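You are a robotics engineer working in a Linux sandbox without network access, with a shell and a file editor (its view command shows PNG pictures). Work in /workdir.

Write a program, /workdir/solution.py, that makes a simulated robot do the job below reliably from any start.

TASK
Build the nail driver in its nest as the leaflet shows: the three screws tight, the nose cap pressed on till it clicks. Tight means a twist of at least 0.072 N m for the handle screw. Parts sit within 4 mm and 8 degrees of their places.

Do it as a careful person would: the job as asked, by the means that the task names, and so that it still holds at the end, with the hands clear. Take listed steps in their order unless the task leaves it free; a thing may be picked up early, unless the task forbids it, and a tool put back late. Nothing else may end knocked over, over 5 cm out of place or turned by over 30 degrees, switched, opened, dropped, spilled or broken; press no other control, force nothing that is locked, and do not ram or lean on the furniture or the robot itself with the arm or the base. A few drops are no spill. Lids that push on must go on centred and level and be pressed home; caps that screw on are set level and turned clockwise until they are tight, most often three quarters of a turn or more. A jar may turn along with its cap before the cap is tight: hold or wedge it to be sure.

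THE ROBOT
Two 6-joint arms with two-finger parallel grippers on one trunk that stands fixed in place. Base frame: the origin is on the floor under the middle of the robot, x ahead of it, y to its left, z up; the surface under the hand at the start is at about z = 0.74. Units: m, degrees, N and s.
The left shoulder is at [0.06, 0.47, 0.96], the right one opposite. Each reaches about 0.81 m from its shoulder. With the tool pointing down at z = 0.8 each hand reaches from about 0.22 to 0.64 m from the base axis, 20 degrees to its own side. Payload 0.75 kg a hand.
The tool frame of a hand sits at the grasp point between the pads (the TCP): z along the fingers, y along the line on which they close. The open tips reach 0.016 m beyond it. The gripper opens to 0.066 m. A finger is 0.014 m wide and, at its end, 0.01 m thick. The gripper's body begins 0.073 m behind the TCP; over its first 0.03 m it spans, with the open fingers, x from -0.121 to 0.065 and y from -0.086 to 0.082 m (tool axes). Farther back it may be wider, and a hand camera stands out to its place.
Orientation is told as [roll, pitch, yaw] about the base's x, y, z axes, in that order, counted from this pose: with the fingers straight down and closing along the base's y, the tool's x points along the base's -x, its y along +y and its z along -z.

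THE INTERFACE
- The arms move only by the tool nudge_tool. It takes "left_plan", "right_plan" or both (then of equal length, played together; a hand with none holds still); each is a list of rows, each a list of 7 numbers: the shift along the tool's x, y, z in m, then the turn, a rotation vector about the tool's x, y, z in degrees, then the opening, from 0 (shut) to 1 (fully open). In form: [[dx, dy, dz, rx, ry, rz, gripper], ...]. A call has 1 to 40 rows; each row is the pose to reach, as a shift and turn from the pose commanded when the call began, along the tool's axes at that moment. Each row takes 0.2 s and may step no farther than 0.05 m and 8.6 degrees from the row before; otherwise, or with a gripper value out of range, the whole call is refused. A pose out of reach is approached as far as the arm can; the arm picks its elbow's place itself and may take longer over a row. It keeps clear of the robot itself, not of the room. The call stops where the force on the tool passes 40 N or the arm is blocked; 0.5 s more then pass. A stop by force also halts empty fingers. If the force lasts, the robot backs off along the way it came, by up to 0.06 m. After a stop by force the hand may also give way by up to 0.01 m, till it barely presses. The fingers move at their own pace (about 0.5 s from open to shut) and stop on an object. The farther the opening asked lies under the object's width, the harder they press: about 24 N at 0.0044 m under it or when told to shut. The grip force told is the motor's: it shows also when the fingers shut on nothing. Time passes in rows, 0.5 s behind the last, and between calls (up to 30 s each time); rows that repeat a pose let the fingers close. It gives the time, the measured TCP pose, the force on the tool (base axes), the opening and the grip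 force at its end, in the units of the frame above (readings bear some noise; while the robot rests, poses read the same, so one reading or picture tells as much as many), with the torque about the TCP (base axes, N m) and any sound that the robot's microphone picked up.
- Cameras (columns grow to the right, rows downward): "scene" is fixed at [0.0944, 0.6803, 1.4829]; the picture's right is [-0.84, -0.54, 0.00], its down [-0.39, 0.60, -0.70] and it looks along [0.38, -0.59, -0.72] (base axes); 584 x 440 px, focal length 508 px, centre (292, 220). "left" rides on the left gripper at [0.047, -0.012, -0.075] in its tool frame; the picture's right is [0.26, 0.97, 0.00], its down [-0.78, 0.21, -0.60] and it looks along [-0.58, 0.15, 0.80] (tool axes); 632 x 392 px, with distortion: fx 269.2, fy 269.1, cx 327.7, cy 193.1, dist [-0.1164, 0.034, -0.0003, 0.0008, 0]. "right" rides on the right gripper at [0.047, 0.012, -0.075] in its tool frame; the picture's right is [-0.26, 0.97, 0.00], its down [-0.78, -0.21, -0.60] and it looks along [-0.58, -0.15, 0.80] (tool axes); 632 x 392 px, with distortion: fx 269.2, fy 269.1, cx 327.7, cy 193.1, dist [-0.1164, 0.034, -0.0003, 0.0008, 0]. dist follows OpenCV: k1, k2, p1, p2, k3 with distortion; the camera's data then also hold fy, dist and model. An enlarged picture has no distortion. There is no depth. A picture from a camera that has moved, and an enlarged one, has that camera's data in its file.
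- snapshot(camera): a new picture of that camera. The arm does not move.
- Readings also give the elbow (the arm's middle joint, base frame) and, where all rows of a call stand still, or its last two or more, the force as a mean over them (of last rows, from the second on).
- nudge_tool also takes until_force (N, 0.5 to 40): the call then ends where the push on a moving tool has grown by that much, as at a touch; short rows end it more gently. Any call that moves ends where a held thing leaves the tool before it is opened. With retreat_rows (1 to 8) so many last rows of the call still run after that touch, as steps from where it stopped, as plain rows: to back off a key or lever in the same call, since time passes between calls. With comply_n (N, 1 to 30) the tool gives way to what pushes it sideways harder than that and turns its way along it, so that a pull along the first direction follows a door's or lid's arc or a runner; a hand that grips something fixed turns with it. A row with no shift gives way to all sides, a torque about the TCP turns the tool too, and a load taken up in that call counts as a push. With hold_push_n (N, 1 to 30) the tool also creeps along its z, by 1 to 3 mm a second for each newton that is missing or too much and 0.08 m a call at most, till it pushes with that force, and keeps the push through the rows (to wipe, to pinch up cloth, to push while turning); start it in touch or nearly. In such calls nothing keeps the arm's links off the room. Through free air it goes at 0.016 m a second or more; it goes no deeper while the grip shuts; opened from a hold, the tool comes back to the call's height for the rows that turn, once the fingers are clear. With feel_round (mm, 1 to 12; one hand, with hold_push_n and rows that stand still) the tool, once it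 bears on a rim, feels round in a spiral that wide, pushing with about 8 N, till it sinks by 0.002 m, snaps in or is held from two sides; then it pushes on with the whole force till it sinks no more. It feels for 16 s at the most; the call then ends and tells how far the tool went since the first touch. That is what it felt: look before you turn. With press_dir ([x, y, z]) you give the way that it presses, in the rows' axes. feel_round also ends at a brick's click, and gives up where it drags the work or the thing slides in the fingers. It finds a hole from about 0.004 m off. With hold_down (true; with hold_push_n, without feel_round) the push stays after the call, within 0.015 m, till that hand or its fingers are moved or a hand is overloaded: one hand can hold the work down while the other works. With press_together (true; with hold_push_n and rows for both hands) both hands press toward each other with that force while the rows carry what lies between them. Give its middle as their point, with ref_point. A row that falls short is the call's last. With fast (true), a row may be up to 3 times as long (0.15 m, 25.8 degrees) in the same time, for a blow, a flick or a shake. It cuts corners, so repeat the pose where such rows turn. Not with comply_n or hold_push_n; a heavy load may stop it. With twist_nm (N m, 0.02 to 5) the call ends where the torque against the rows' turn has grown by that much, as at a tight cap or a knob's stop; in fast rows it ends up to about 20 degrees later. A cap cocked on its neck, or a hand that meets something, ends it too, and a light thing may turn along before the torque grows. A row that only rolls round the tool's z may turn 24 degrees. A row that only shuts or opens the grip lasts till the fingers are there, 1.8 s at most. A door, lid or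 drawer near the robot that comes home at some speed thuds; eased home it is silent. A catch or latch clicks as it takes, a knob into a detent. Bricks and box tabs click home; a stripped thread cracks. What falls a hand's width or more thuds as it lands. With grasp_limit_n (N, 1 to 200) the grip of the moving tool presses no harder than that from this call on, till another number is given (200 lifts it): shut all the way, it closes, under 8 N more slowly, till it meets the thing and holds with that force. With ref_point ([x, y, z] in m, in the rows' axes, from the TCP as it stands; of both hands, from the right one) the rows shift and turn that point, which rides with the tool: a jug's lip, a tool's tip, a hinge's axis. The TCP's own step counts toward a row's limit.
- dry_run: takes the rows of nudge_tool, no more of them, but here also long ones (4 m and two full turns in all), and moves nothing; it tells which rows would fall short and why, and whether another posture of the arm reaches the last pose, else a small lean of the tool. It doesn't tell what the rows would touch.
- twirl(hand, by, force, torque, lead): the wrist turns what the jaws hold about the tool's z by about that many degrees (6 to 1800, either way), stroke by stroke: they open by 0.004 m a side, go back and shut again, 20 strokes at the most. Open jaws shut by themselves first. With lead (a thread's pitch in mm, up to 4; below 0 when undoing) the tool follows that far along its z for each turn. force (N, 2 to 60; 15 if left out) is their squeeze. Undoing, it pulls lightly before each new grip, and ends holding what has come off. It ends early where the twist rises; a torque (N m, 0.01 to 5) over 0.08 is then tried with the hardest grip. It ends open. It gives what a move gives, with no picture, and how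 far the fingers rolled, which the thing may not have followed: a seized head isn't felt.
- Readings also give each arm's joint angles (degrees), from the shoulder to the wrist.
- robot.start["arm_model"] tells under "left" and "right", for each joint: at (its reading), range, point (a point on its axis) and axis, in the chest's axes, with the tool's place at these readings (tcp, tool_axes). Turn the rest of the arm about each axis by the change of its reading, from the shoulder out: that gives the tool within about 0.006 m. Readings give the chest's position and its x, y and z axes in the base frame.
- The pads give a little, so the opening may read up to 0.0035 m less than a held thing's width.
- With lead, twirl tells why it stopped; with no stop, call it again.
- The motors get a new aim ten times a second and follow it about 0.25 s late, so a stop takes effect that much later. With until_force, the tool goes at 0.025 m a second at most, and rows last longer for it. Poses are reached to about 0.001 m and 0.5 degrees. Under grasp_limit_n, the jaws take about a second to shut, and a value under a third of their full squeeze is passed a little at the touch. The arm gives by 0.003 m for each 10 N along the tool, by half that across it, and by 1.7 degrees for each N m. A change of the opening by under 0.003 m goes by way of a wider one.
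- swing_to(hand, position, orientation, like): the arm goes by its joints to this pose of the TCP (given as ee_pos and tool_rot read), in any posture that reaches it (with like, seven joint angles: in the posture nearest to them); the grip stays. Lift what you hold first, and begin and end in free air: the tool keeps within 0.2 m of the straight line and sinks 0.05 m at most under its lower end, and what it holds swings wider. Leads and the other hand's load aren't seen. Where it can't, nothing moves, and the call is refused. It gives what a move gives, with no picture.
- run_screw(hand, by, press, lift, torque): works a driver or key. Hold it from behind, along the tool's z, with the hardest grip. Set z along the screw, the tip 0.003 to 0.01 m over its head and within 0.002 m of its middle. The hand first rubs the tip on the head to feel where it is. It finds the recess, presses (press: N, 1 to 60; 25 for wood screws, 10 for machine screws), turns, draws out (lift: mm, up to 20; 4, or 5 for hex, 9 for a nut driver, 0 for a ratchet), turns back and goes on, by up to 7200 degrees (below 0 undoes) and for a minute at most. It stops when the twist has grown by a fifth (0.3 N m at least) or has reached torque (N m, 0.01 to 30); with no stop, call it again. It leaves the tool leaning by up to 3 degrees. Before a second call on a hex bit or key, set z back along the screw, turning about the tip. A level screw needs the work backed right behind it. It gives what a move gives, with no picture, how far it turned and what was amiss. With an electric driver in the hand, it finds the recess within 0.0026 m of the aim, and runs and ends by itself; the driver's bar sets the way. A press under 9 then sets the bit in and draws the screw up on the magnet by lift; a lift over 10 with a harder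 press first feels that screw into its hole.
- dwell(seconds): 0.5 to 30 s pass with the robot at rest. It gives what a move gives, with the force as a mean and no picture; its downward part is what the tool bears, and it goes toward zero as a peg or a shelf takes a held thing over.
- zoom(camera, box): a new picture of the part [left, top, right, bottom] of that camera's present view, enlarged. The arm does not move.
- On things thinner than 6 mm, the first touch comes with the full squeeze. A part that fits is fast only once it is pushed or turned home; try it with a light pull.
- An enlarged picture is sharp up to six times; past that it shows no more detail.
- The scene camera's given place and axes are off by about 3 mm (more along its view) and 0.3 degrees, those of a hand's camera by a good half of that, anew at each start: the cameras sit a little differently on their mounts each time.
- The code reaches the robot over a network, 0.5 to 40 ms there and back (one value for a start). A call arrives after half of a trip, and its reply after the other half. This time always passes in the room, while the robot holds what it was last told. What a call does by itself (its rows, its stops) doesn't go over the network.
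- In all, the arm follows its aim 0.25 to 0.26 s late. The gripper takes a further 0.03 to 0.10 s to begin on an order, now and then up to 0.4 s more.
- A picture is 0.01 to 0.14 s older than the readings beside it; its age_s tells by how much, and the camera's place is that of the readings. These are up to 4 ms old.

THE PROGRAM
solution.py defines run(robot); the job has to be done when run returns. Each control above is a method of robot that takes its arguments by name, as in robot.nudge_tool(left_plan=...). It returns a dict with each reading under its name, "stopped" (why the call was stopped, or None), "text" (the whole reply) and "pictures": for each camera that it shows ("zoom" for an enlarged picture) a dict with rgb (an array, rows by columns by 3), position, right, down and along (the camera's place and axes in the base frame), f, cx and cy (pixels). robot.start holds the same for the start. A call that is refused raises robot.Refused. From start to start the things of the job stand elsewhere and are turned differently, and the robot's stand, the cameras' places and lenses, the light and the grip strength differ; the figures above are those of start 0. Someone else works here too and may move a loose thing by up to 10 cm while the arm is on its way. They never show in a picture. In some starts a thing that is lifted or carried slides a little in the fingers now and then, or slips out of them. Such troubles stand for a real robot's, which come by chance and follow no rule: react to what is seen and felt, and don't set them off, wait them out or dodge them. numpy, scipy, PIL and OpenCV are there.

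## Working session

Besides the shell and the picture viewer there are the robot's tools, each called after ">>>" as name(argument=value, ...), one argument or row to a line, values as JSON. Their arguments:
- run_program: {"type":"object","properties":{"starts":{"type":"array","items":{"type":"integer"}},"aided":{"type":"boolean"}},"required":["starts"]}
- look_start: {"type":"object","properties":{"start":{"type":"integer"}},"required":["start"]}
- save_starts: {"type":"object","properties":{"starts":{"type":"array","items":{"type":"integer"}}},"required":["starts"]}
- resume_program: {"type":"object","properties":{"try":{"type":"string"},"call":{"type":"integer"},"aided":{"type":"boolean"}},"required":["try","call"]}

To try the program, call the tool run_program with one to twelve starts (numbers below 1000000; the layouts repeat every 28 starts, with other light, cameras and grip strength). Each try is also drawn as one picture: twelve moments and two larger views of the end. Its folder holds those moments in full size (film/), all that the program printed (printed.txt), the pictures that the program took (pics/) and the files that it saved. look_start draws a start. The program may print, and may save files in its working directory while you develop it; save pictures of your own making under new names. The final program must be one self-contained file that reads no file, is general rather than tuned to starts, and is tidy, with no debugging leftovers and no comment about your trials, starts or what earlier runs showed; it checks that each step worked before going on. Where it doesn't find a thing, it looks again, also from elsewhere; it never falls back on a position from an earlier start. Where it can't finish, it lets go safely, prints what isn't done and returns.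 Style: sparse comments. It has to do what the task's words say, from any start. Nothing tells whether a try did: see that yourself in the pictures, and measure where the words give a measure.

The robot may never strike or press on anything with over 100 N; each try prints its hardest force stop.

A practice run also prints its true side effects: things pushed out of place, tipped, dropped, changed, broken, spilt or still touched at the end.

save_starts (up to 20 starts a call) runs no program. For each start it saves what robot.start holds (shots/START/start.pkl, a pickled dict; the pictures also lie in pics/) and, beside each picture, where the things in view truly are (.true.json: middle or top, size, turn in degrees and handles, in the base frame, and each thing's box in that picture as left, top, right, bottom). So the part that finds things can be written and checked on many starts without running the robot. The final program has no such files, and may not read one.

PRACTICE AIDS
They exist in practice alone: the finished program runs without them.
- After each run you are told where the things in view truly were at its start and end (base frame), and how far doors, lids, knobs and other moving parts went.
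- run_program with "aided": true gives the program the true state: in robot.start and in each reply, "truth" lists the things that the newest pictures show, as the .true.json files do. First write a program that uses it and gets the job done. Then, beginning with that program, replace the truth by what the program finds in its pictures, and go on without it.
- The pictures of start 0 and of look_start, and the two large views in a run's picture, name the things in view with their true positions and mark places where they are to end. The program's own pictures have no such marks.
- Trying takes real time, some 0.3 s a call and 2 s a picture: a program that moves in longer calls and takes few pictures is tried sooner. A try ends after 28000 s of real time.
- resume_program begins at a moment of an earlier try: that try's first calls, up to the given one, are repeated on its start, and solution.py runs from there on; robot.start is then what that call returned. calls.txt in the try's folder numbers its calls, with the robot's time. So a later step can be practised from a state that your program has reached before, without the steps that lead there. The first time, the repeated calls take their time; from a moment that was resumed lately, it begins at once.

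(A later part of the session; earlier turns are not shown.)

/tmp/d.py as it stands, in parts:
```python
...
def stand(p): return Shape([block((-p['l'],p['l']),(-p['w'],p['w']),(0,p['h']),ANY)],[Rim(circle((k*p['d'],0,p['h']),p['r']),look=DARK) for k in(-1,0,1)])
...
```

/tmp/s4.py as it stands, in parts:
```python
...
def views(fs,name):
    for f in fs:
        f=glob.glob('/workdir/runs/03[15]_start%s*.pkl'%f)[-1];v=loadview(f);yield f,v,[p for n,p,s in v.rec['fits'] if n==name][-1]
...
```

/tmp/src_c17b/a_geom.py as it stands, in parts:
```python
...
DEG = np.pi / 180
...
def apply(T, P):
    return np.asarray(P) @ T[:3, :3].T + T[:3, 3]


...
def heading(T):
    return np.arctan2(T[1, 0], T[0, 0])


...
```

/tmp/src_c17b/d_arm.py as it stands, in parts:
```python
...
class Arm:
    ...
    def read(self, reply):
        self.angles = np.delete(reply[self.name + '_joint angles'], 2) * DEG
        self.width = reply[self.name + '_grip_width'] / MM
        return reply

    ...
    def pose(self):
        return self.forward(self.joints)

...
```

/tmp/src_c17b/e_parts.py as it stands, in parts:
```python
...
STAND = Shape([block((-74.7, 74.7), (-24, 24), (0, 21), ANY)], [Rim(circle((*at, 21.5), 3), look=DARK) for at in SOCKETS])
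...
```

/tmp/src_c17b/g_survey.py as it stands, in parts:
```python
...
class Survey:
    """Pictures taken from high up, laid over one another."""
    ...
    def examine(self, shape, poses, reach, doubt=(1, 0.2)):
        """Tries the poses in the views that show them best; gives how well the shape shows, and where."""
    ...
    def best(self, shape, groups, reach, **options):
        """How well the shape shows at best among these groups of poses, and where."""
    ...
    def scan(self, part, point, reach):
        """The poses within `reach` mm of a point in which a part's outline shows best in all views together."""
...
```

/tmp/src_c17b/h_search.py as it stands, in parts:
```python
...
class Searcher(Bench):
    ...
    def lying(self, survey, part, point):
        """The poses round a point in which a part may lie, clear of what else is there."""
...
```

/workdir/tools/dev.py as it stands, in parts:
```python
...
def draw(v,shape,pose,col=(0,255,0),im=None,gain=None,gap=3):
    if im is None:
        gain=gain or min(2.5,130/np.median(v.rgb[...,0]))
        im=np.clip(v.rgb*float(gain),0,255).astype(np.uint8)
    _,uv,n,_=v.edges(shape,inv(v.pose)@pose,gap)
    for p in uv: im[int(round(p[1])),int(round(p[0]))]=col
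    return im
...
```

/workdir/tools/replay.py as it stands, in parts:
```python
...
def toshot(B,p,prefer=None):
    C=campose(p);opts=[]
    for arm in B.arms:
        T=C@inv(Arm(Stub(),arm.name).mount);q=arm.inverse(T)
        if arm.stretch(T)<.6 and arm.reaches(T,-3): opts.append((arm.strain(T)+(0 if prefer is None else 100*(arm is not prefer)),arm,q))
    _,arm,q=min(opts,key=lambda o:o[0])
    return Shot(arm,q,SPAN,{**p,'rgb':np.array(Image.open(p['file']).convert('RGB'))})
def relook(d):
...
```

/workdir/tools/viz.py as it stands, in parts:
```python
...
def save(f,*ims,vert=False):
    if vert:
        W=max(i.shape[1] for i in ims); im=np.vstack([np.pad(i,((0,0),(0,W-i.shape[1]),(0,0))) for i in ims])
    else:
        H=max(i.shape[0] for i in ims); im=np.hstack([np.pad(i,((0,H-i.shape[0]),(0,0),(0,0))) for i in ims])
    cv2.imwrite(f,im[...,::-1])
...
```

View /tmp/m1.png

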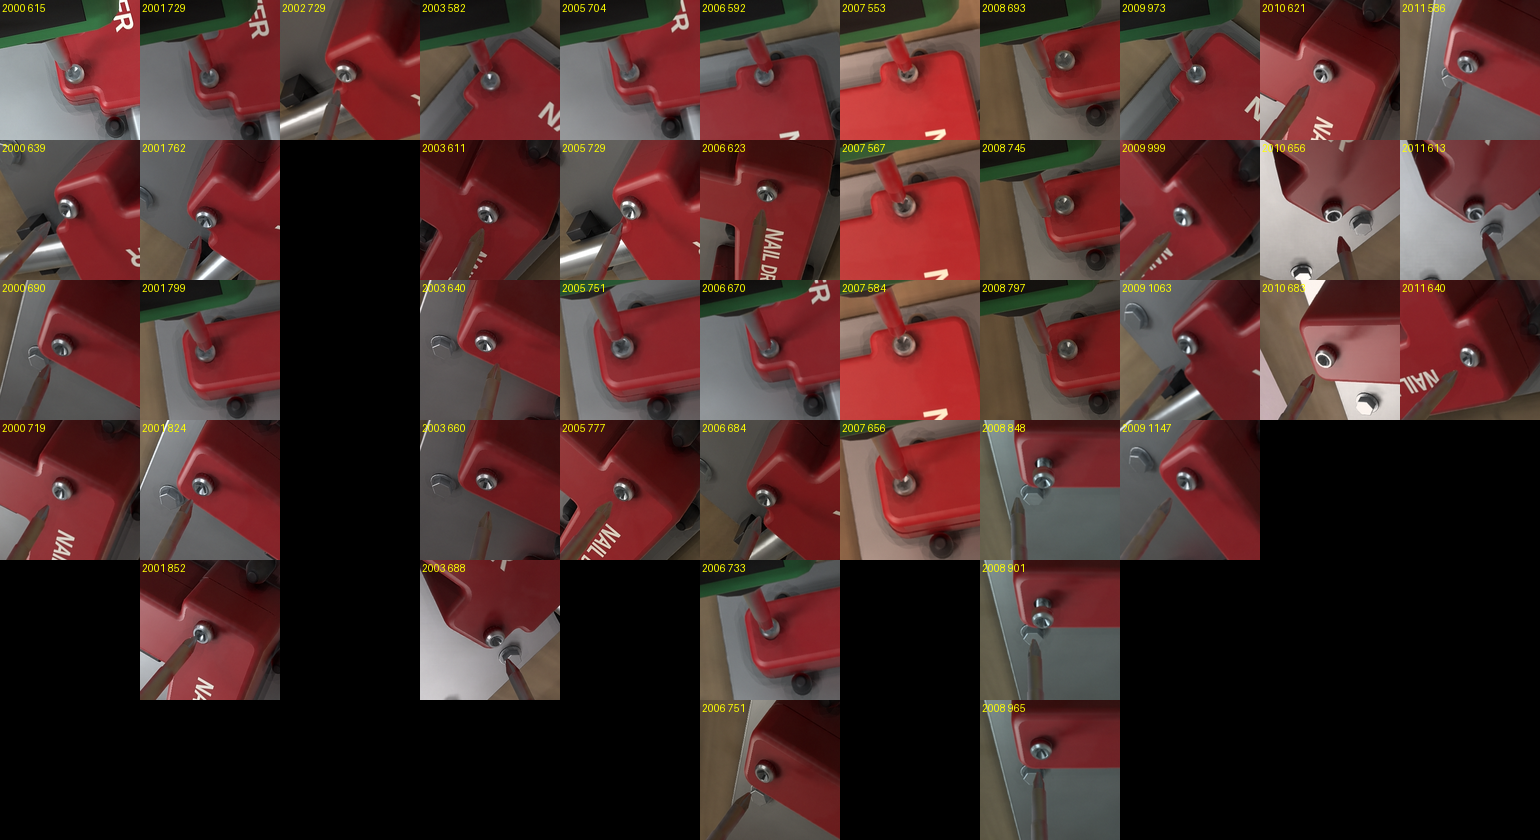

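View /tmp/m2.png

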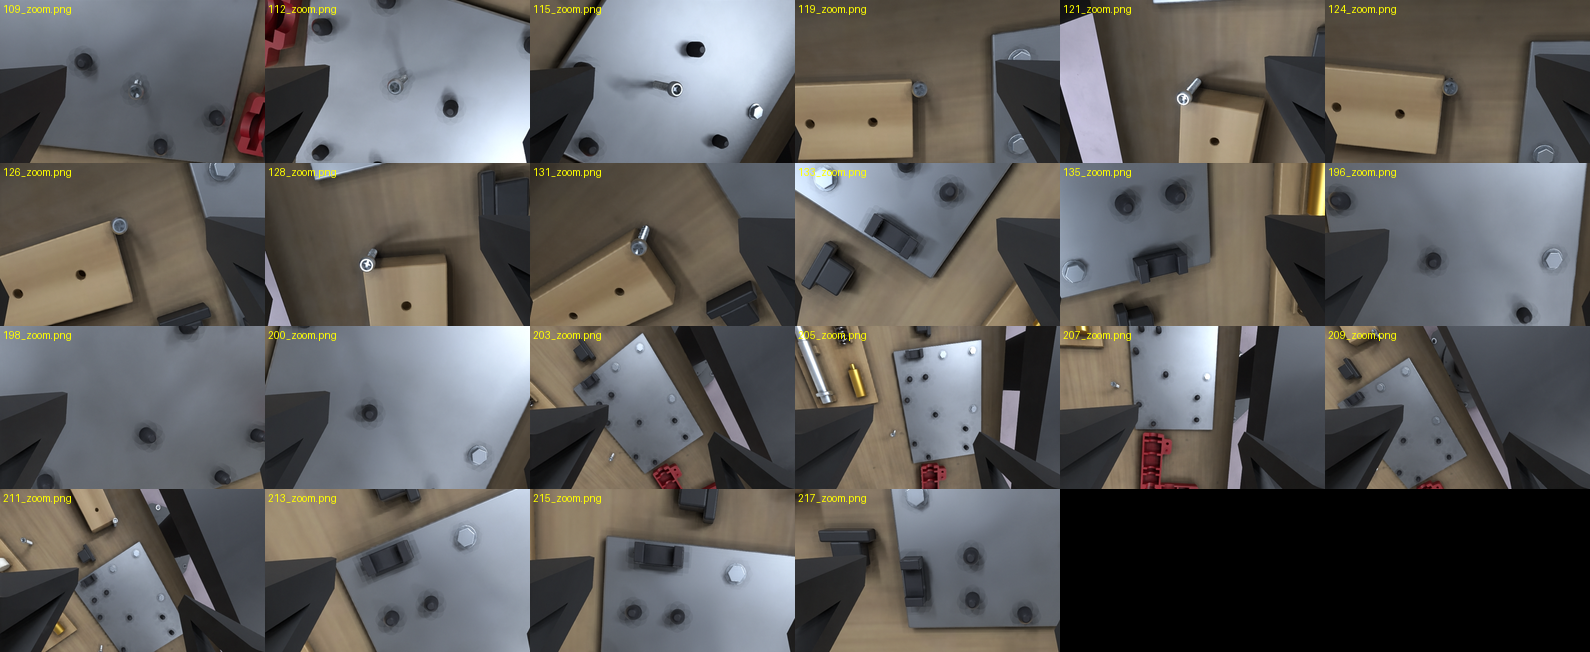

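```bash
cd /workdir; cat src/f_bench.py
```

```text
# ---------------------------------------------------------------- the bench

MAP_CORNER, MAP_SIZE = np.array([0.0, -0.8]), np.array([1000, 1600])
WIDENINGS, CEILING = (1, 3, 21), 1.3
SIGHT = unit(np.array([-0.4, 0, 0.92]))
Shot = namedtuple('Shot', 'arm angles width picture')


def raised(T, mm, way=Z):
    return frame(p=way * mm * MM) @ T


def unsure(view, pose, move, tilt):
    """The covariance of a pose, as it seems from a camera whose own is known to so many mm and degrees."""
    return carried(inv(view.pose) @ pose, spread(move, tilt))


def loose(shape, pose, move, spin):
    """The covariance of the pose of a thing that may have slid by so many mm and turned by so many degrees."""
    return carried(frame(p=-apply(pose, shape.middle)) @ pose, spread([move, move, 0.2], [0.2, 0.2, spin]))


def turned(shape, pose, angles):
    middle = apply(pose, shape.middle)
    return [flat(*middle, a * DEG) @ frame(p=-middle) @ pose for a in angles]


def rested(shape, pose, seen):
    """The pose, slid and turned about the upright to where the shape was seen."""
    a, b = apply(pose, shape.middle), apply(seen, shape.middle)
    return flat(b[0], b[1], a[2], heading(seen @ inv(pose))) @ frame(p=-a) @ pose


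def relief(thing):
    """The thing's heights on a grid of 1 mm: the grid's window, and the heights in it at each widening."""
    if thing.relief[0] is not thing.pose:
        corners = (apply(thing.pose, thing.shape.corners)[:, :2] - MAP_CORNER) / MM
        low = np.clip(np.int32(corners.min(axis=0)) - 11, 0, MAP_SIZE - 1)
        high = np.clip(np.int32(corners.max(axis=0)) + 13, 1, MAP_SIZE)
        window = slice(low[0], high[0]), slice(low[1], high[1])
        xy = np.moveaxis(np.mgrid[window], 0, -1) * MM + MAP_CORNER
        heights = np.max([s.top(thing.pose, xy) for s in thing.shape.solids], axis=0)
        thing.relief = thing.pose, (window, [cv2.dilate(np.float32(heights), np.ones((n, n))) for n in WIDENINGS])
    return thing.relief[1]


class Terrain:
    """How high things stand over the table, as they are and widened for safety."""

    def __init__(self, things, floor):
        self.floor = floor
        self.exact, self.near, self.wide = maps = np.full((3, *MAP_SIZE), TABLE, np.float32)
        maps[:, :160, 570:1030] = np.linspace(4, TABLE, 160)[:, None]
        for (rows, columns), heights in (relief(t) for t in things if t.pose is not None):
            maps[:, rows, columns] = np.maximum(maps[:, rows, columns], heights)

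    @staticmethod
    def at(heights, P):
        cells = np.clip(np.int32((P[..., :2] - MAP_CORNER) / MM + 0.5), 0, MAP_SIZE - 1)
        return heights[cells[..., 0], cells[..., 1]]

    def sunk(self, heights, T, points):
        """How many mm the points must rise to be clear."""
        P = apply(T, points)
        return (self.at(heights, P) - P[:, 2]).max() / MM

    def finger_lift(self, T, width, heights=None):
        points = FINGER_POINTS + np.sign(FINGER_POINTS[:, 1:2]) * Y * width / 2 * MM
        return self.sunk(self.near if heights is None else heights, T, points)

    def body_lift(self, arm, T, heights=None):
        heights = self.wide if heights is None else heights
        return max(self.sunk(heights, T, PALM_POINTS) + 3, self.sunk(heights, arm.forearm(T), FOREARM_POINTS) + 10)

    def flight_lift(self, arm, T, opening=None):
        """How far the hand, with what it holds, must rise to move about freely."""
        width = opening or (arm.width if arm.held else arm.opening)
        lifts = [self.body_lift(arm, T) + 8, self.finger_lift(T, width, self.wide) + 12,
                 (self.floor - apply(T, TIP * MM)[2]) / MM + 8]
        if arm.held:
            lifts += [self.sunk(self.wide, T @ arm.hold, arm.held.points) + 12,
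                      (self.floor - apply(T @ arm.hold, arm.held.points)[:, 2].min()) / MM + 4]
        return max(lifts)


class Bench:
    """Both arms and all that is known of the table."""

    def __init__(self, robot):
        self.robot = robot
        self.arms = self.left, self.right = Arm(robot, 'left'), Arm(robot, 'right')
        self.nest, self.board, self.stand = Thing('nest', NEST), Thing('board', BOARD), Thing('screw stand', STAND)
        self.rack, self.leaflet = Thing('screwdriver block', RACK), Thing('leaflet', LEAFLET)
        self.parts = make_parts()
        self.halves, self.screws = [self.parts[0], self.parts[7]], self.parts[8:11]
        self.ram, self.spring, self.cap, self.driver = self.parts[3:5] + self.parts[11:]
        self.things = [self.nest, self.board, self.stand, self.rack, self.leaflet, *self.parts]
        self.shots, self.sightings = [], []
        self.active, self.watcher, self.floor, self.edge = None, None, 1.01, 0.0
        self.random = np.random.default_rng(0)

    def terrain(self, *without):
        return Terrain([t for t in self.things if t not in without], self.floor)

    def on_table(self, xy):
        """Whether places lie on this station's part of the table."""
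        if self.nest.pose is None:
            return xy[..., 0] > self.edge
        return (xy[..., 0] > self.edge + 0.006) & (abs(xy[..., 1] - self.nest.middle[1] + 0.035) < 0.47)

    def other(self, arm):
        return self.left if arm is self.right else self.right

    def hop(self, arm, start, goal, terrain):
        """A path up, over and down between two poses, no higher than it must be; empty if there is none."""
        ups = np.maximum([terrain.flight_lift(arm, T) for T in (start, goal)], 0)
        for _ in range(8):
            a, b = raised(start, ups[0]), raised(goal, ups[1])
            if max(a[2, 3], b[2, 3]) > CEILING:
                break
            path = arm.sweep(b, a)
            poses = [arm.forward(q) for q in path]
            lifts = [terrain.flight_lift(arm, T) for T in poses]
            if max(lifts) < 2:
                rise = arm.straight(a, 0.025, start) + [arm.inverse(a)] if ups[0] > 2 else []
                return rise + path + (path[-1:] * 2 + arm.straight(goal, 0.02, b) if ups[1] > 2 else [])
            worst = poses[np.argmax(lifts)][2, 3] + max(lifts) * MM
            ups = np.maximum(ups, (worst - np.array([start[2, 3], goal[2, 3]])) / MM + 2)
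        return []

    def way(self, arm, goal):
        """A free path to a pose, if need be by way of another one high up."""
        terrain, start = self.terrain(), arm.pose
        path = self.hop(arm, start, goal, terrain)
        for _ in range(60):
            if path:
                return path
            place = np.array([0.38, -arm.side * 0.3, 1.1]) + self.random.normal(size=3) * (0.05, 0.1, 0.02)
            via = frame(rot(Z * self.random.uniform(-np.pi, np.pi)) @ DOWN, place)
            if arm.reaches(via, 5) and arm.stretch(via) > FOLDED:
                legs = self.hop(arm, start, via, terrain), self.hop(arm, via, goal, terrain)
                path = all(legs) and legs[0] + legs[1]
        raise Blocked('no free way for the %s arm' % arm.name)

    def travel(self, arm, goal, opening=None):
        """Takes a hand to a pose; its opening changes only once the fingers are clear."""
        if self.active not in (None, arm):
            self.park(self.active)
        self.active = arm
        if opening is not None and opening != arm.opening:
            terrain = self.terrain()
            lift = terrain.finger_lift(arm.pose, arm.width, terrain.wide)
            if lift > 0:
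                arm.go(raised(arm.pose, lift + 12))
            arm.opening = opening
        for _ in range(4):
            arm.follow(self.way(arm, goal))
            if norm(arm.miss(goal)) < 25:
                return
            log('BLOCKED', arm.name, arm.miss(goal), '%.3f' % arm.stretch(goal))
            arm.go(raised(arm.pose, 20))
        raise Blocked('the %s arm is blocked' % arm.name)

    def park(self, arm):
        self.active = arm
        self.travel(arm, frame(DOWN, (0.3, -arm.side * 0.5, 1.1)))
        self.active = None

    def outlooks(self, arm, point, distance, count, lean):
        """Hand poses, drawn at random, from which the camera looks at a point."""
        leans = Rotation.from_rotvec(self.random.normal(size=(count, 3)) * (lean, lean, 0))
        turns = Rotation.from_rotvec(np.outer(self.random.uniform(-np.pi, np.pi, count), Z))
        poses = np.tile(np.eye(4), (count, 1, 1))
        poses[:, :3, :3] = R = (leans * turns).as_matrix() @ DOWN
        poses[:, :3, 3] = point - R @ (SIGHT * distance + arm.mount[:3, 3])
        cost = arm.strain(poses) - np.sum(R * arm.pose[:3, :3], axis=(1, 2)) / 4
        return poses, R @ SIGHT, np.where(arm.stretch(poses) > FOLDED, cost, np.inf)

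    def vantage(self, arm, point, distance, choice=400):
        """A free pose from which the hand's camera looks down at a point; less choice gives more variety."""
        terrain = self.terrain()
        for _ in range(12):
            poses, sights, cost = self.outlooks(arm, point, distance, choice, 0.35)
            for k in np.argsort(cost + 20 * sights[:, 2])[:np.isfinite(cost).sum()]:
                if arm.reaches(poses[k], 12) and terrain.flight_lift(arm, poses[k], SPAN) < 0:
                    return poses[k]
            distance *= 1.05
        return None

    def side_path(self, worker, points, tools, across):
        """A path for the free hand to where it sees the points from the side, with the worker at these poses."""
        arm, terrain, point = self.other(worker), self.terrain(), points.mean(axis=0)
        taken = cKDTree(np.vstack([worker.body(T) for T in tools]))
        own = unit(point - (tools[0] @ worker.mount)[:3, 3])
        blockers = [(shape, inv(tools[0])) for shape in (PALM, fingers(worker.width))]
        blockers += [(t.shape, inv(t.pose)) for t in self.things if t.pose is not None]
        draws = [(d, *self.outlooks(arm, point, d, 500, 0.55)) for d in (0.18, 0.21, 0.25, 0.3)]
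        poses = np.vstack([draw[1] for draw in draws])
        cost = np.concatenate([strain / 3 + 4 * (sights @ own) ** 2 + ((sights[:, 2] + 0.5) / 0.2) ** 2 + 20 * d
                               + 8 * (sights @ across) ** 2 for d, _, sights, strain in draws])

        def apart(T):
            return taken.query(arm.body(T), distance_upper_bound=0.04)[0].min() > 0.035

        def in_sight(T):
            eye = apply(T, arm.mount[:3, 3])
            return not (OPEN.hides(arm.mount[:3, 3], apply(inv(T), points), 6 * MM).any()
                        or any(shape.hides(apply(back, eye), apply(back, points), MM).any() for shape, back in blockers))

        for T in poses[np.argsort(cost)[:min(np.isfinite(cost).sum(), 400)]]:
            if arm.reaches(T, 10) and in_sight(T) and apart(T) and terrain.flight_lift(arm, T, SPAN) < 0:
                path = self.way(arm, T)
                if all(apart(arm.forward(q)) for q in path):
                    return path
        return None

    @contextmanager
    def watching(self, worker, points, tools, across=np.zeros(3)):
        """Has the free hand watch the points for a while."""
        arm, path = self.other(worker), self.side_path(worker, points, tools, across)
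        home, arm.opening = arm.joints, SPAN
        if path:
            arm.follow(path)
            self.watcher = arm
        try:
            yield
        finally:
            self.watcher = None
            for _ in range(3 if path else 0):
                if not arm.follow(path[np.argmin(norm(path - arm.joints, axis=1))::-1] + [home])['stopped']:
                    break

    def shot(self, arm, points=None, margin=20):
        """A picture from a hand, enlarged round the points (with a margin in mm) if any are given."""
        camera = arm.pose @ arm.mount
        box = np.array([130, 0, 530, 248])
        if points is not None:
            P = apply(inv(camera), points)
            depth = max(np.median(P[:, 2]), 0.06)
            uv = P[:, :2] / np.maximum(P[:, 2:], 0.02)
            r2 = np.minimum(np.sum(uv ** 2, axis=1, keepdims=True), 2)
            uv = np.clip(269 * uv * (1 - 0.116 * r2 + 0.034 * r2 ** 2) + (328, 193), 0, (632, 392))
            share = ((np.ptp(uv, axis=0) + 2 * margin * MM * 269 / depth) / (632, 392)).max()
            half = np.array([316, 196]) * np.clip(max(share, 0.05 / depth), 0.17, 0.9)
            middle = np.clip((uv.min(axis=0) + uv.max(axis=0)) / 2, half, (632, 392) - half)
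            box = np.r_[middle - half, middle + half]
        return Shot(arm, arm.angles, arm.width, arm.picture(box))

    def view(self, arm, points, margin):
        return self.recall(self.shot(arm, points, margin))

    def recall(self, shot):
        """The view that a shot gives, with all that is known by now."""
        arm = shot.arm
        hand = arm.forward(shot.angles + arm.offsets)
        blockers = [(fingers(shot.width), hand)] + [(t.shape, t.pose) for t in self.things if t.pose is not None]
        blockers += [(a.held.shape, a.pose @ a.hold) for a in self.arms if a.held]
        if arm is self.watcher:
            worker = self.other(arm)
            blockers += [(fingers(worker.width), worker.pose), (PALM, worker.pose)]
        return View(shot.picture, hand @ arm.mount, blockers)

    def find_fingers(self, arm, shots):
        """Corrects the camera's place on the hand by the open fingers, which alone stay sharp in the mean of the shots."""
        shots = [shot for shot in shots if shot.arm is arm]
        mean = np.uint8(np.mean([shot.picture['rgb'] for shot in shots], axis=0))
        view, shape = View({**shots[0].picture, 'rgb': mean}, arm.mount), fingers(np.median([shot.width for shot in shots]))
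        cov = carried(inv(arm.mount), spread([2, 2, 4], 0.17))
        fits = [view.fit(shape, np.eye(4), cov, 6, view.search(shape, [shift(z=z)], 30)[1]) for z in range(-9, 10, 3)]
        T, _, share = max(fits, key=lambda fit: fit[2])
        log('fingers', arm.name, np.array([f[2] for f in fits]), untwist(T)[:3] / MM)
        if share > 0.6:
            arm.mount = inv(T) @ arm.mount

    def sight_nest(self, shot):
        """Looks for the nest in a shot, and calibrates on it if it shows well."""
        view, pose = self.recall(shot), self.nest.pose
        known = sum(s[0] is shot.arm for s in self.sightings)
        cov = unsure(view, pose, 10, 3)
        seen = view.track(NEST, turned(NEST, pose, range(-12, 13, 6) if known < 3 else [0]), cov, 50 if known < 3 else 20)[0]
        seen, cov, share = view.fit(NEST, pose, cov, 4, seen)
        if share > 0.75:
            seen = inv(view.pose) @ seen
            weight = inv(np.linalg.cholesky(2 * cov + carried(seen, spread(0.6, 0.12))))
            self.sightings.append((shot.arm, shot.angles, seen, weight))
            self.calibrate()

    def calibrate(self):
        """Fits the joints' offsets and the nest's place to all sightings."""
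        def place(x):
            return flat(*x[12:14], TABLE + PLATE, x[14])

        def misses(x):
            out = [x[:12] / np.tile([1.5, 1, 1, 3, 2, 4], 2) / DEG]
            for arm, angles, seen, weight in self.sightings:
                offsets = x[:6] if arm is self.left else x[6:12]
                miss = weight @ untwist(inv(arm.forward(angles + offsets) @ arm.mount @ seen) @ place(x))
                out.append(miss / (1 + miss @ miss / 30) ** 0.25)
            return np.concatenate(out)

        start = np.r_[self.left.offsets, self.right.offsets, self.nest.pose[:2, 3], heading(self.nest.pose)]
        x = least_squares(misses, start, x_scale=0.01, ftol=1e-3).x
        self.left.offsets, self.right.offsets, self.nest.pose = x[:6], x[6:12], place(x)
```

```bash
cd /workdir; cat src/c_view.py; cat tools/dev.py | head -40
```

```text
# ---------------------------------------------------------------- pictures

def agreement(fall, looks):
    """How well the falls of log RGB (points, colours, rows, columns) across edge points agree with their looks."""
    shown = np.einsum('ncvu,nc->nvu', fall, np.float32(looks[:, :3]))
    shown, plain = shown / (abs(shown) + 0.08), looks[:, 3] > 0
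    contrast = np.sqrt(np.einsum('ncvu,ncvu->nvu', fall[plain], fall[plain]))
    shown[plain] += contrast / (contrast + 0.16) * (1 - np.maximum(shown[plain], 0))
    return shown


class View:
    """An undistorted picture, the camera's believed pose and what is known to block its sight."""

    def __init__(self, picture, pose, blockers=()):
        self.rgb = np.ascontiguousarray(picture['rgb'])
        self.f, self.centre = picture['f'], np.array([picture['cx'], picture['cy']]) - 0.5
        self.size = np.array(self.rgb.shape[1::-1])
        self.pose = pose
        self.blockers = []
        for shape, T in blockers:
            uv = self.project(apply(T, shape.corners))
            self.blockers.append((shape, inv(T) @ pose, uv.min(axis=0) - 5, uv.max(axis=0) + 5))

    @property
    @lru_cache(6)
    def soft(self):
        return cv2.GaussianBlur(self.rgb.astype(np.float32), (0, 0), 0.7) + 10

    def pixels(self, P):
        """Pixels of points given in the camera's frame."""
        return self.centre + self.f * P[..., :2] / np.maximum(P[..., 2:], 1e-3)

    def project(self, P):
        return self.pixels(apply(inv(self.pose), P))

    def sample(self, pixels):
        pixels = np.float32(pixels)
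        return cv2.remap(self.soft, pixels[..., 0], pixels[..., 1], cv2.INTER_LINEAR, borderMode=cv2.BORDER_REPLICATE)

    def free(self, P, subject=None):
        """Which points of the camera's frame are in the picture and not hidden by anything but the subject."""
        uv = self.pixels(P)
        ok = (P[:, 2] > 0.02) & (uv > 2).all(axis=1) & (uv < self.size - 3).all(axis=1)
        for shape, back, low, high in self.blockers:
            behind = ok & (uv > low).all(axis=1) & (uv < high).all(axis=1)
            if shape is not subject and behind.any():
                nearer = P[behind] - 5 * MM * unit(P[behind])
                ok[behind] = ~shape.hides(back[:3, 3], apply(back, nearer), 0.7 * MM)
        return ok

    def edges(self, shape, T, gap=5):
        """Edge points of the shape at T (camera's frame), their pixels, outward normals and looks."""
        step, rows = gap * np.clip(apply(T, shape.corners)[:, 2].mean(), 0.07, 3) / self.f, []
        for member, M in shape.members:
            line = member.edges(T @ M, step)
            line = line[self.free(apply(T @ M, line[:, :3]), member)]
            rows.append(np.c_[apply(M, line[:, :3]), line[:, 3:6] @ M[:3, :3].T, line[:, 6:]])
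        rows = np.vstack(rows)
        uv = self.pixels(apply(T, rows[:, :3]))
        along = unit(self.pixels(apply(T, rows[:, :3] + 1e-4 * rows[:, 3:6])) - uv)
        return rows[:, :3], uv, np.c_[-along[:, 1], along[:, 0]], rows[:, 6:]

    def strength(self, uv, normals, looks, offsets):
        """How well an edge shows at each offset along each normal."""
        at = uv[:, None] + offsets[..., None] * normals[:, None]
        inner, outer = self.sample(at - normals[:, None]), self.sample(at + normals[:, None])
        fall, light = np.log(inner / outer), (inner + outer).sum(axis=2)
        shown, plain = np.einsum('nkc,nc->nk', fall, looks[:, :3]), looks[:, 3:]
        shown = np.where((shown.max(axis=1, keepdims=True) < 0.09) & (plain > 0), plain * norm(fall, axis=2), shown)
        return shown * light / light.mean(axis=1, keepdims=True)

    def fit(self, shape, pose, cov, reach=8, start=None):
        """Fits the shape's edges, with `pose` and `cov` as the prior.

        Gives the pose, its covariance and the share of the edges that were found.
        """
        prior, weight = inv(self.pose) @ pose, inv(cov)
        T = prior if start is None else inv(self.pose) @ start
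        for wide in np.geomspace(reach, 2.5, 6):
            P, uv, normals, looks = self.edges(shape, T)
            if len(P) < 8:
                return pose, cov, 0.0
            offsets = np.arange(-np.ceil(wide) - 1, np.ceil(wide) + 1.1, 0.5)
            s = self.strength(uv, normals, looks, offsets)
            before, peak, after = s[:, :-2], s[:, 1:-1], s[:, 2:]
            merit = np.sqrt(np.maximum(peak, 0)) * (peak >= before) * (peak > after)
            pick = np.arange(len(P)), np.argmax(merit * np.exp(-(offsets[1:-1] / wide) ** 2), axis=1)
            bend = np.maximum(2 * peak[pick] - before[pick] - after[pick], 1e-6)
            found = offsets[1:-1][pick[1]] + np.clip(0.25 * (after[pick] - before[pick]) / bend, -.5, .5)
            trust = np.clip((merit[pick] ** 2 - 0.02) / 0.08, 0, 1)
            goal = uv + found[:, None] * normals
            for _ in range(4):
                seen = apply(T, P)
                miss = np.sum((goal - self.pixels(seen)) * normals, axis=1)
                slope = np.c_[normals, -np.sum(normals * seen[:, :2], axis=1) / seen[:, 2]] * self.f / seen[:, 2:]
                slope = slope @ T[:3, :3]
                J = np.c_[slope, np.cross(P, slope)]
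                w = trust / (1 + (miss / (0.3 * wide)) ** 2) ** 2 / max(2.0, len(P) / 60)
                info = weight + J.T @ (w[:, None] * J)
                T = T @ twist(np.linalg.solve(info, J.T @ (w * miss) - weight @ untwist(inv(prior) @ T)))
        return self.pose @ T, inv(info), float(np.mean(trust * (abs(miss) < 1.3)))

    def search(self, shape, poses, reach):
        """Slides each pose across the picture by up to `reach` pixels; gives the best one and where it slid to."""
        blur = max(1.0, reach / 14)
        n = int(reach / blur)
        corners = np.clip(self.project(np.vstack([apply(T, shape.corners) for T in poses])), 0, self.size)
        near = 1 - 0.1 * np.sum((np.mgrid[-n:n + 1, -n:n + 1] / max(n, 1)) ** 2, axis=0)
        low = np.int32(np.clip(corners.min(axis=0) - reach - 4, 0, self.size - 8 * blur))
        high = np.int32(np.clip(corners.max(axis=0) + reach + 4, low + 8 * blur, self.size))
        crop = self.soft[low[1]:high[1], low[0]:high[0]]
        small = cv2.resize(crop, None, fx=1 / blur, fy=1 / blur, interpolation=cv2.INTER_AREA)
        small = cv2.GaussianBlur(np.log(small), (0, 0), 0.8)
        slopes = np.array([cv2.split(cv2.Sobel(small, -1, *d, ksize=1, scale=-0.5)) for d in ((1, 0), (0, 1))])
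        slopes = np.pad(slopes, [(0, 0)] * 2 + [(n + 1, n + 2)] * 2)
        windows = np.lib.stride_tricks.sliding_window_view(slopes, (2 * n + 1,) * 2, (2, 3))
        results, gap = [], max(2.5 * blur, np.ptp(corners, axis=0).max() / 50)
        for pose in poses:
            T = inv(self.pose) @ pose
            P, uv, normals, looks = self.edges(shape, T, gap)
            u, v = (np.int32((uv - low + 0.5) / blur) + 1).T
            fall = np.einsum('dcnvu,nd->ncvu', windows[:, :, v, u], np.float32(normals))
            score = agreement(fall, looks).sum(axis=0) * near
            v, u = np.unravel_index(np.argmax(score), score.shape)
            T[:2, 3] += np.array([u - n, v - n]) * blur * (apply(T, P)[:, 2].mean() if len(P) else 0) / self.f
            results.append((score.max() / (len(uv) + 10), pose, self.pose @ T))
        return max(results, key=lambda r: r[0])[1:]

    def sees(self, shape, pose):
        """The share of the shape's edges that are in sight."""
        T = inv(self.pose) @ pose
        if not self.free(apply(T, shape.corners), shape).any():
            return 0.0
        rows = shape.edges(T, np.ptp(shape.corners) / 20)
        return self.free(apply(T, rows[:, :3]), shape).sum() / max(len(rows), 1)

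    def track(self, shape, poses, cov, reach):
        """Finds the shape within `reach` mm of one of these poses."""
        T = inv(self.pose) @ poses[0]
        depths = apply(T, self.edges(shape, T, 12)[0])[:, 2]
        pixels = reach * MM * self.f / max(depths.mean() if len(depths) else 0.2, 0.05)
        found = [(guise, *self.search(guise, poses, pixels)) for guise in shape.guises]
        fits = [self.fit(guise, pose, cov, max(5, pixels / 8), start) for guise, pose, start in found]
        return max(fits, key=lambda fit: fit[2])

    def covered(self, solids):
        """The pixels that (solid, pose before the camera) pairs cover."""
        mask = np.zeros(self.rgb.shape[:2], np.float32)
        for solid, T in solids:
            seen = apply(T, solid.corners)
            if seen[:, 2].max() > 0.02:
                seen[:, 2] = np.maximum(seen[:, 2], 0.01)
                cv2.fillConvexPoly(mask, cv2.convexHull(np.int32(self.pixels(seen))), 1)
        return mask

    def clear(self):
        """The pixels that show nothing known, bare surfaces aside."""
        known = [(solid, inv(back)) for shape, back, _, _ in self.blockers for solid in shape.solids[shape.surfaces:]]
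        return np.uint8(1 - cv2.dilate(self.covered(known), np.ones((7, 7))))
import sys,time,pickle,glob; sys.path.insert(0,'/workdir/tools'); sys.path.insert(0,'/workdir/src')
from viz import save,grid,ortho
from scipy.spatial import cKDTree
for f in sorted(glob.glob('/workdir/src/[a-y]_*.py')): exec(compile(open(f).read(),f,'exec'))
np.set_printoptions(precision=2,suppress=True,linewidth=200)
U6=np.r_[[MM]*3,[DEG]*3]
def draw(v,shape,pose,col=(0,255,0),im=None,gain=None,gap=3):
    if im is None:
        gain=gain or min(2.5,130/np.median(v.rgb[...,0]))
        im=np.clip(v.rgb*float(gain),0,255).astype(np.uint8)
    _,uv,n,_=v.edges(shape,inv(v.pose)@pose,gap)
    for p in uv: im[int(round(p[1])),int(round(p[0]))]=col
    return im
def campose(p): return frame(Rotation.from_matrix(np.array([p['right'],p['down'],p['along']]).T).as_matrix(),p['position'])
def bundle(make,par,items,rounds=6,sig=2.0,wide=(4,2),fixed=()):
    """items: [view,pose,prior pose,cov,*args]; refines dict par of make(par,*args)"""
    keys=[k for k in par if k not in fixed];par=dict(par);p0=np.array([par[k] for k in keys],float)
    for w in np.geomspace(*wide,rounds):
        A=np.eye(len(keys))/sig**2;b=(p0-[par[k] for k in keys])/sig**2;gs=[];cache={}
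        for it in items:
            v,T,prior,cov=it[:4];a=tuple(it[4:])
            if a not in cache: cache[a]=[make(par,*a)]+[make({**par,k:par[k]+.05},*a) for k in keys]
            S=cache[a][0]
            T,_,g=v.fit(S,prior,cov,w,T);it[1]=T;gs.append(g);C=inv(v.pose)@T
            P,uv,n,looks=v.edges(S,C)
            if len(P)<8: continue
            off=np.arange(-w-1,w+1.01,.25);s=v.strength(uv,n,looks,off)
            k=np.argmax(np.sqrt(np.maximum(s,0))*np.exp(-(off/w/1.5)**2)*(s>=np.roll(s,1,1))*(s>np.roll(s,-1,1)),1);miss=off[k]
            wt=np.clip((s[np.arange(len(k)),k]-.02)/.08,0,1)/(1+(miss/(.5*w))**2)**2/2
            seen=apply(C,P);sl=np.c_[n,-np.sum(n*seen[:,:2],1)/seen[:,2]]*v.f/seen[:,2:]@C[:3,:3];J=np.c_[sl,np.cross(P,sl)]
            def dist(S2):
                _,u2,n2,_=v.edges(S2,C,1.5);d,i=cKDTree(np.c_[u2,8*n2]).query(np.c_[uv,8*n]);return np.where(d<3,np.sum((u2[i]-uv)*n2[i],1),np.nan)
            d0=dist(S);K=np.nan_to_num(np.array([(dist(S2)-d0)/.05 for S2 in cache[a][1:]]).T)
            K=np.clip(K,-2*v.f*MM/seen[:,2:],2*v.f*MM/seen[:,2:])
            W=inv(cov);Ip=W+J.T@(wt[:,None]*J);JK=J.T@(wt[:,None]*K);rp=J.T@(wt*miss)-W@untwist(inv(prior)@T)
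            A+=K.T@(wt[:,None]*K)-JK.T@np.linalg.solve(Ip,JK);b+=K.T@(wt*miss)-JK.T@np.linalg.solve(Ip,rp)
        d=np.clip(np.linalg.solve(A,b),-1,1)
        for k,x in zip(keys,d): par[k]+=x
        print('good %.3f step %.2f'%(np.mean(gs),abs(d).max()))
    print(' '.join('%s=%.2f(%.2f)'%(k,par[k],s) for k,s in zip(keys,np.sqrt(np.diag(inv(A))))))
```

```bash
cd /workdir; cat > /tmp/t4.py <<'E'
exec(open('/workdir/tools/replay.py').read())
def log(*a): pass
def show(*a): pass
B,P=relook('runs/046_start2004')
print('stand',B.stand.middle,heading(B.stand.pose)/DEG)
N={int(os.path.basename(p['file']).split('_')[0]):p for p in P}
part=B.screws[0];ims=[]
for ids,pt in (((119,121,124),(.258,-.076,.76)),((126,128,131),(.265,-.085,.76)),((213,215,217),(.376,-.014,.76)),((109,112,115),None)):
    shots=[toshot(B,N[k],B.right if ids[0] in(119,126) else None) for k in ids];print([s.arm.name for s in shots])
    S=Survey(B,shots)
    if pt is None:
        v=S.views[0];d=v.pose[:3,:3]@np.r_[(v.size/2-v.centre)/v.f,1];pt=v.pose[:3,3]+d*(.76-v.pose[2,3])/d[2]
    pt=np.array(pt)
    allp=S.scan(part,pt,max(14+part.size/6,part.size/2));poses=B.lying(S,part,pt)
    print(ids,len(allp),len(poses))
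    for T in allp:
        sc,p=S.examine(part.shape,[T],3);print('   ',apply(T,part.shape.middle)*1000,T[2,:3].round(1),any(np.allclose(T,U) for U in poses),'%.2f'%sc)
    sc,p=S.best(part.shape,[[T] for T in poses],3)
    print('best',sc,p is not None and apply(p,part.shape.middle)*1000)
    for v in S.views:
        im=draw(v,STAND,B.stand.pose,(0,255,255))
        if p is not None: im=draw(v,part.shape,p,im=im)
        ims.append(im[60:330,150:480])
Image.fromarray(np.vstack([np.hstack(ims[k:k+3]) for k in range(0,len(ims),3)])).save('/tmp/m1.png')
E
python /tmp/t4.py
```

```text
stand [ 0.27 -0.16  0.75] -94.77549870318738
['right', 'right', 'right']
(119, 121, 124) 4 4
    [277.87 -76.13 743.54] [-1.   0.   0.1] True 0.58
    [275.37 -74.88 743.54] [-1.   0.   0.1] True 0.49
    [259.12 -77.38 754.45] [0. 0. 1.] True 0.80
    [277.87 -77.38 743.54] [-1.   0.   0.1] True 0.40
best 0.7982154335853395 [258.66 -78.72 754.45]
['right', 'right', 'right']
(126, 128, 131) 3 1
    [277.37 -76.38 743.54] [-1.   0.   0.1] True 0.52
    [272.37 -80.13 743.54] [-1.   0.   0.1] False 0.57
    [269.87 -82.63 743.54] [-1.   0.   0.1] False 0.59
best 0.5168761684929741 [276.98 -80.48 743.54]
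['left', 'left', 'left']
(213, 215, 217) 6 3
    [392.12   2.12 743.54] [-1.   0.   0.1] False 0.27
    [389.62 -12.88 748.64] [-1.   0.   0.1] True 0.27
    [389.62 -12.88 748.64] [-1.   0.   0.1] True 0.23
    [393.37  -6.63 743.54] [-1.   0.   0.1] False 0.30
    [390.87 -12.88 743.54] [-1.   0.   0.1] False 0.22
    [388.37 -14.13 748.64] [-1.   0.   0.1] True 0.25
best 0.2695754283442873 [393.43 -11.84 748.64]
['left', 'left', 'left']
(109, 112, 115) 1 1
    [336.39 124.73 759.55] [0. 0. 1.] True 0.85
best 0.848018839140352 [335.88 123.05 759.55]
```

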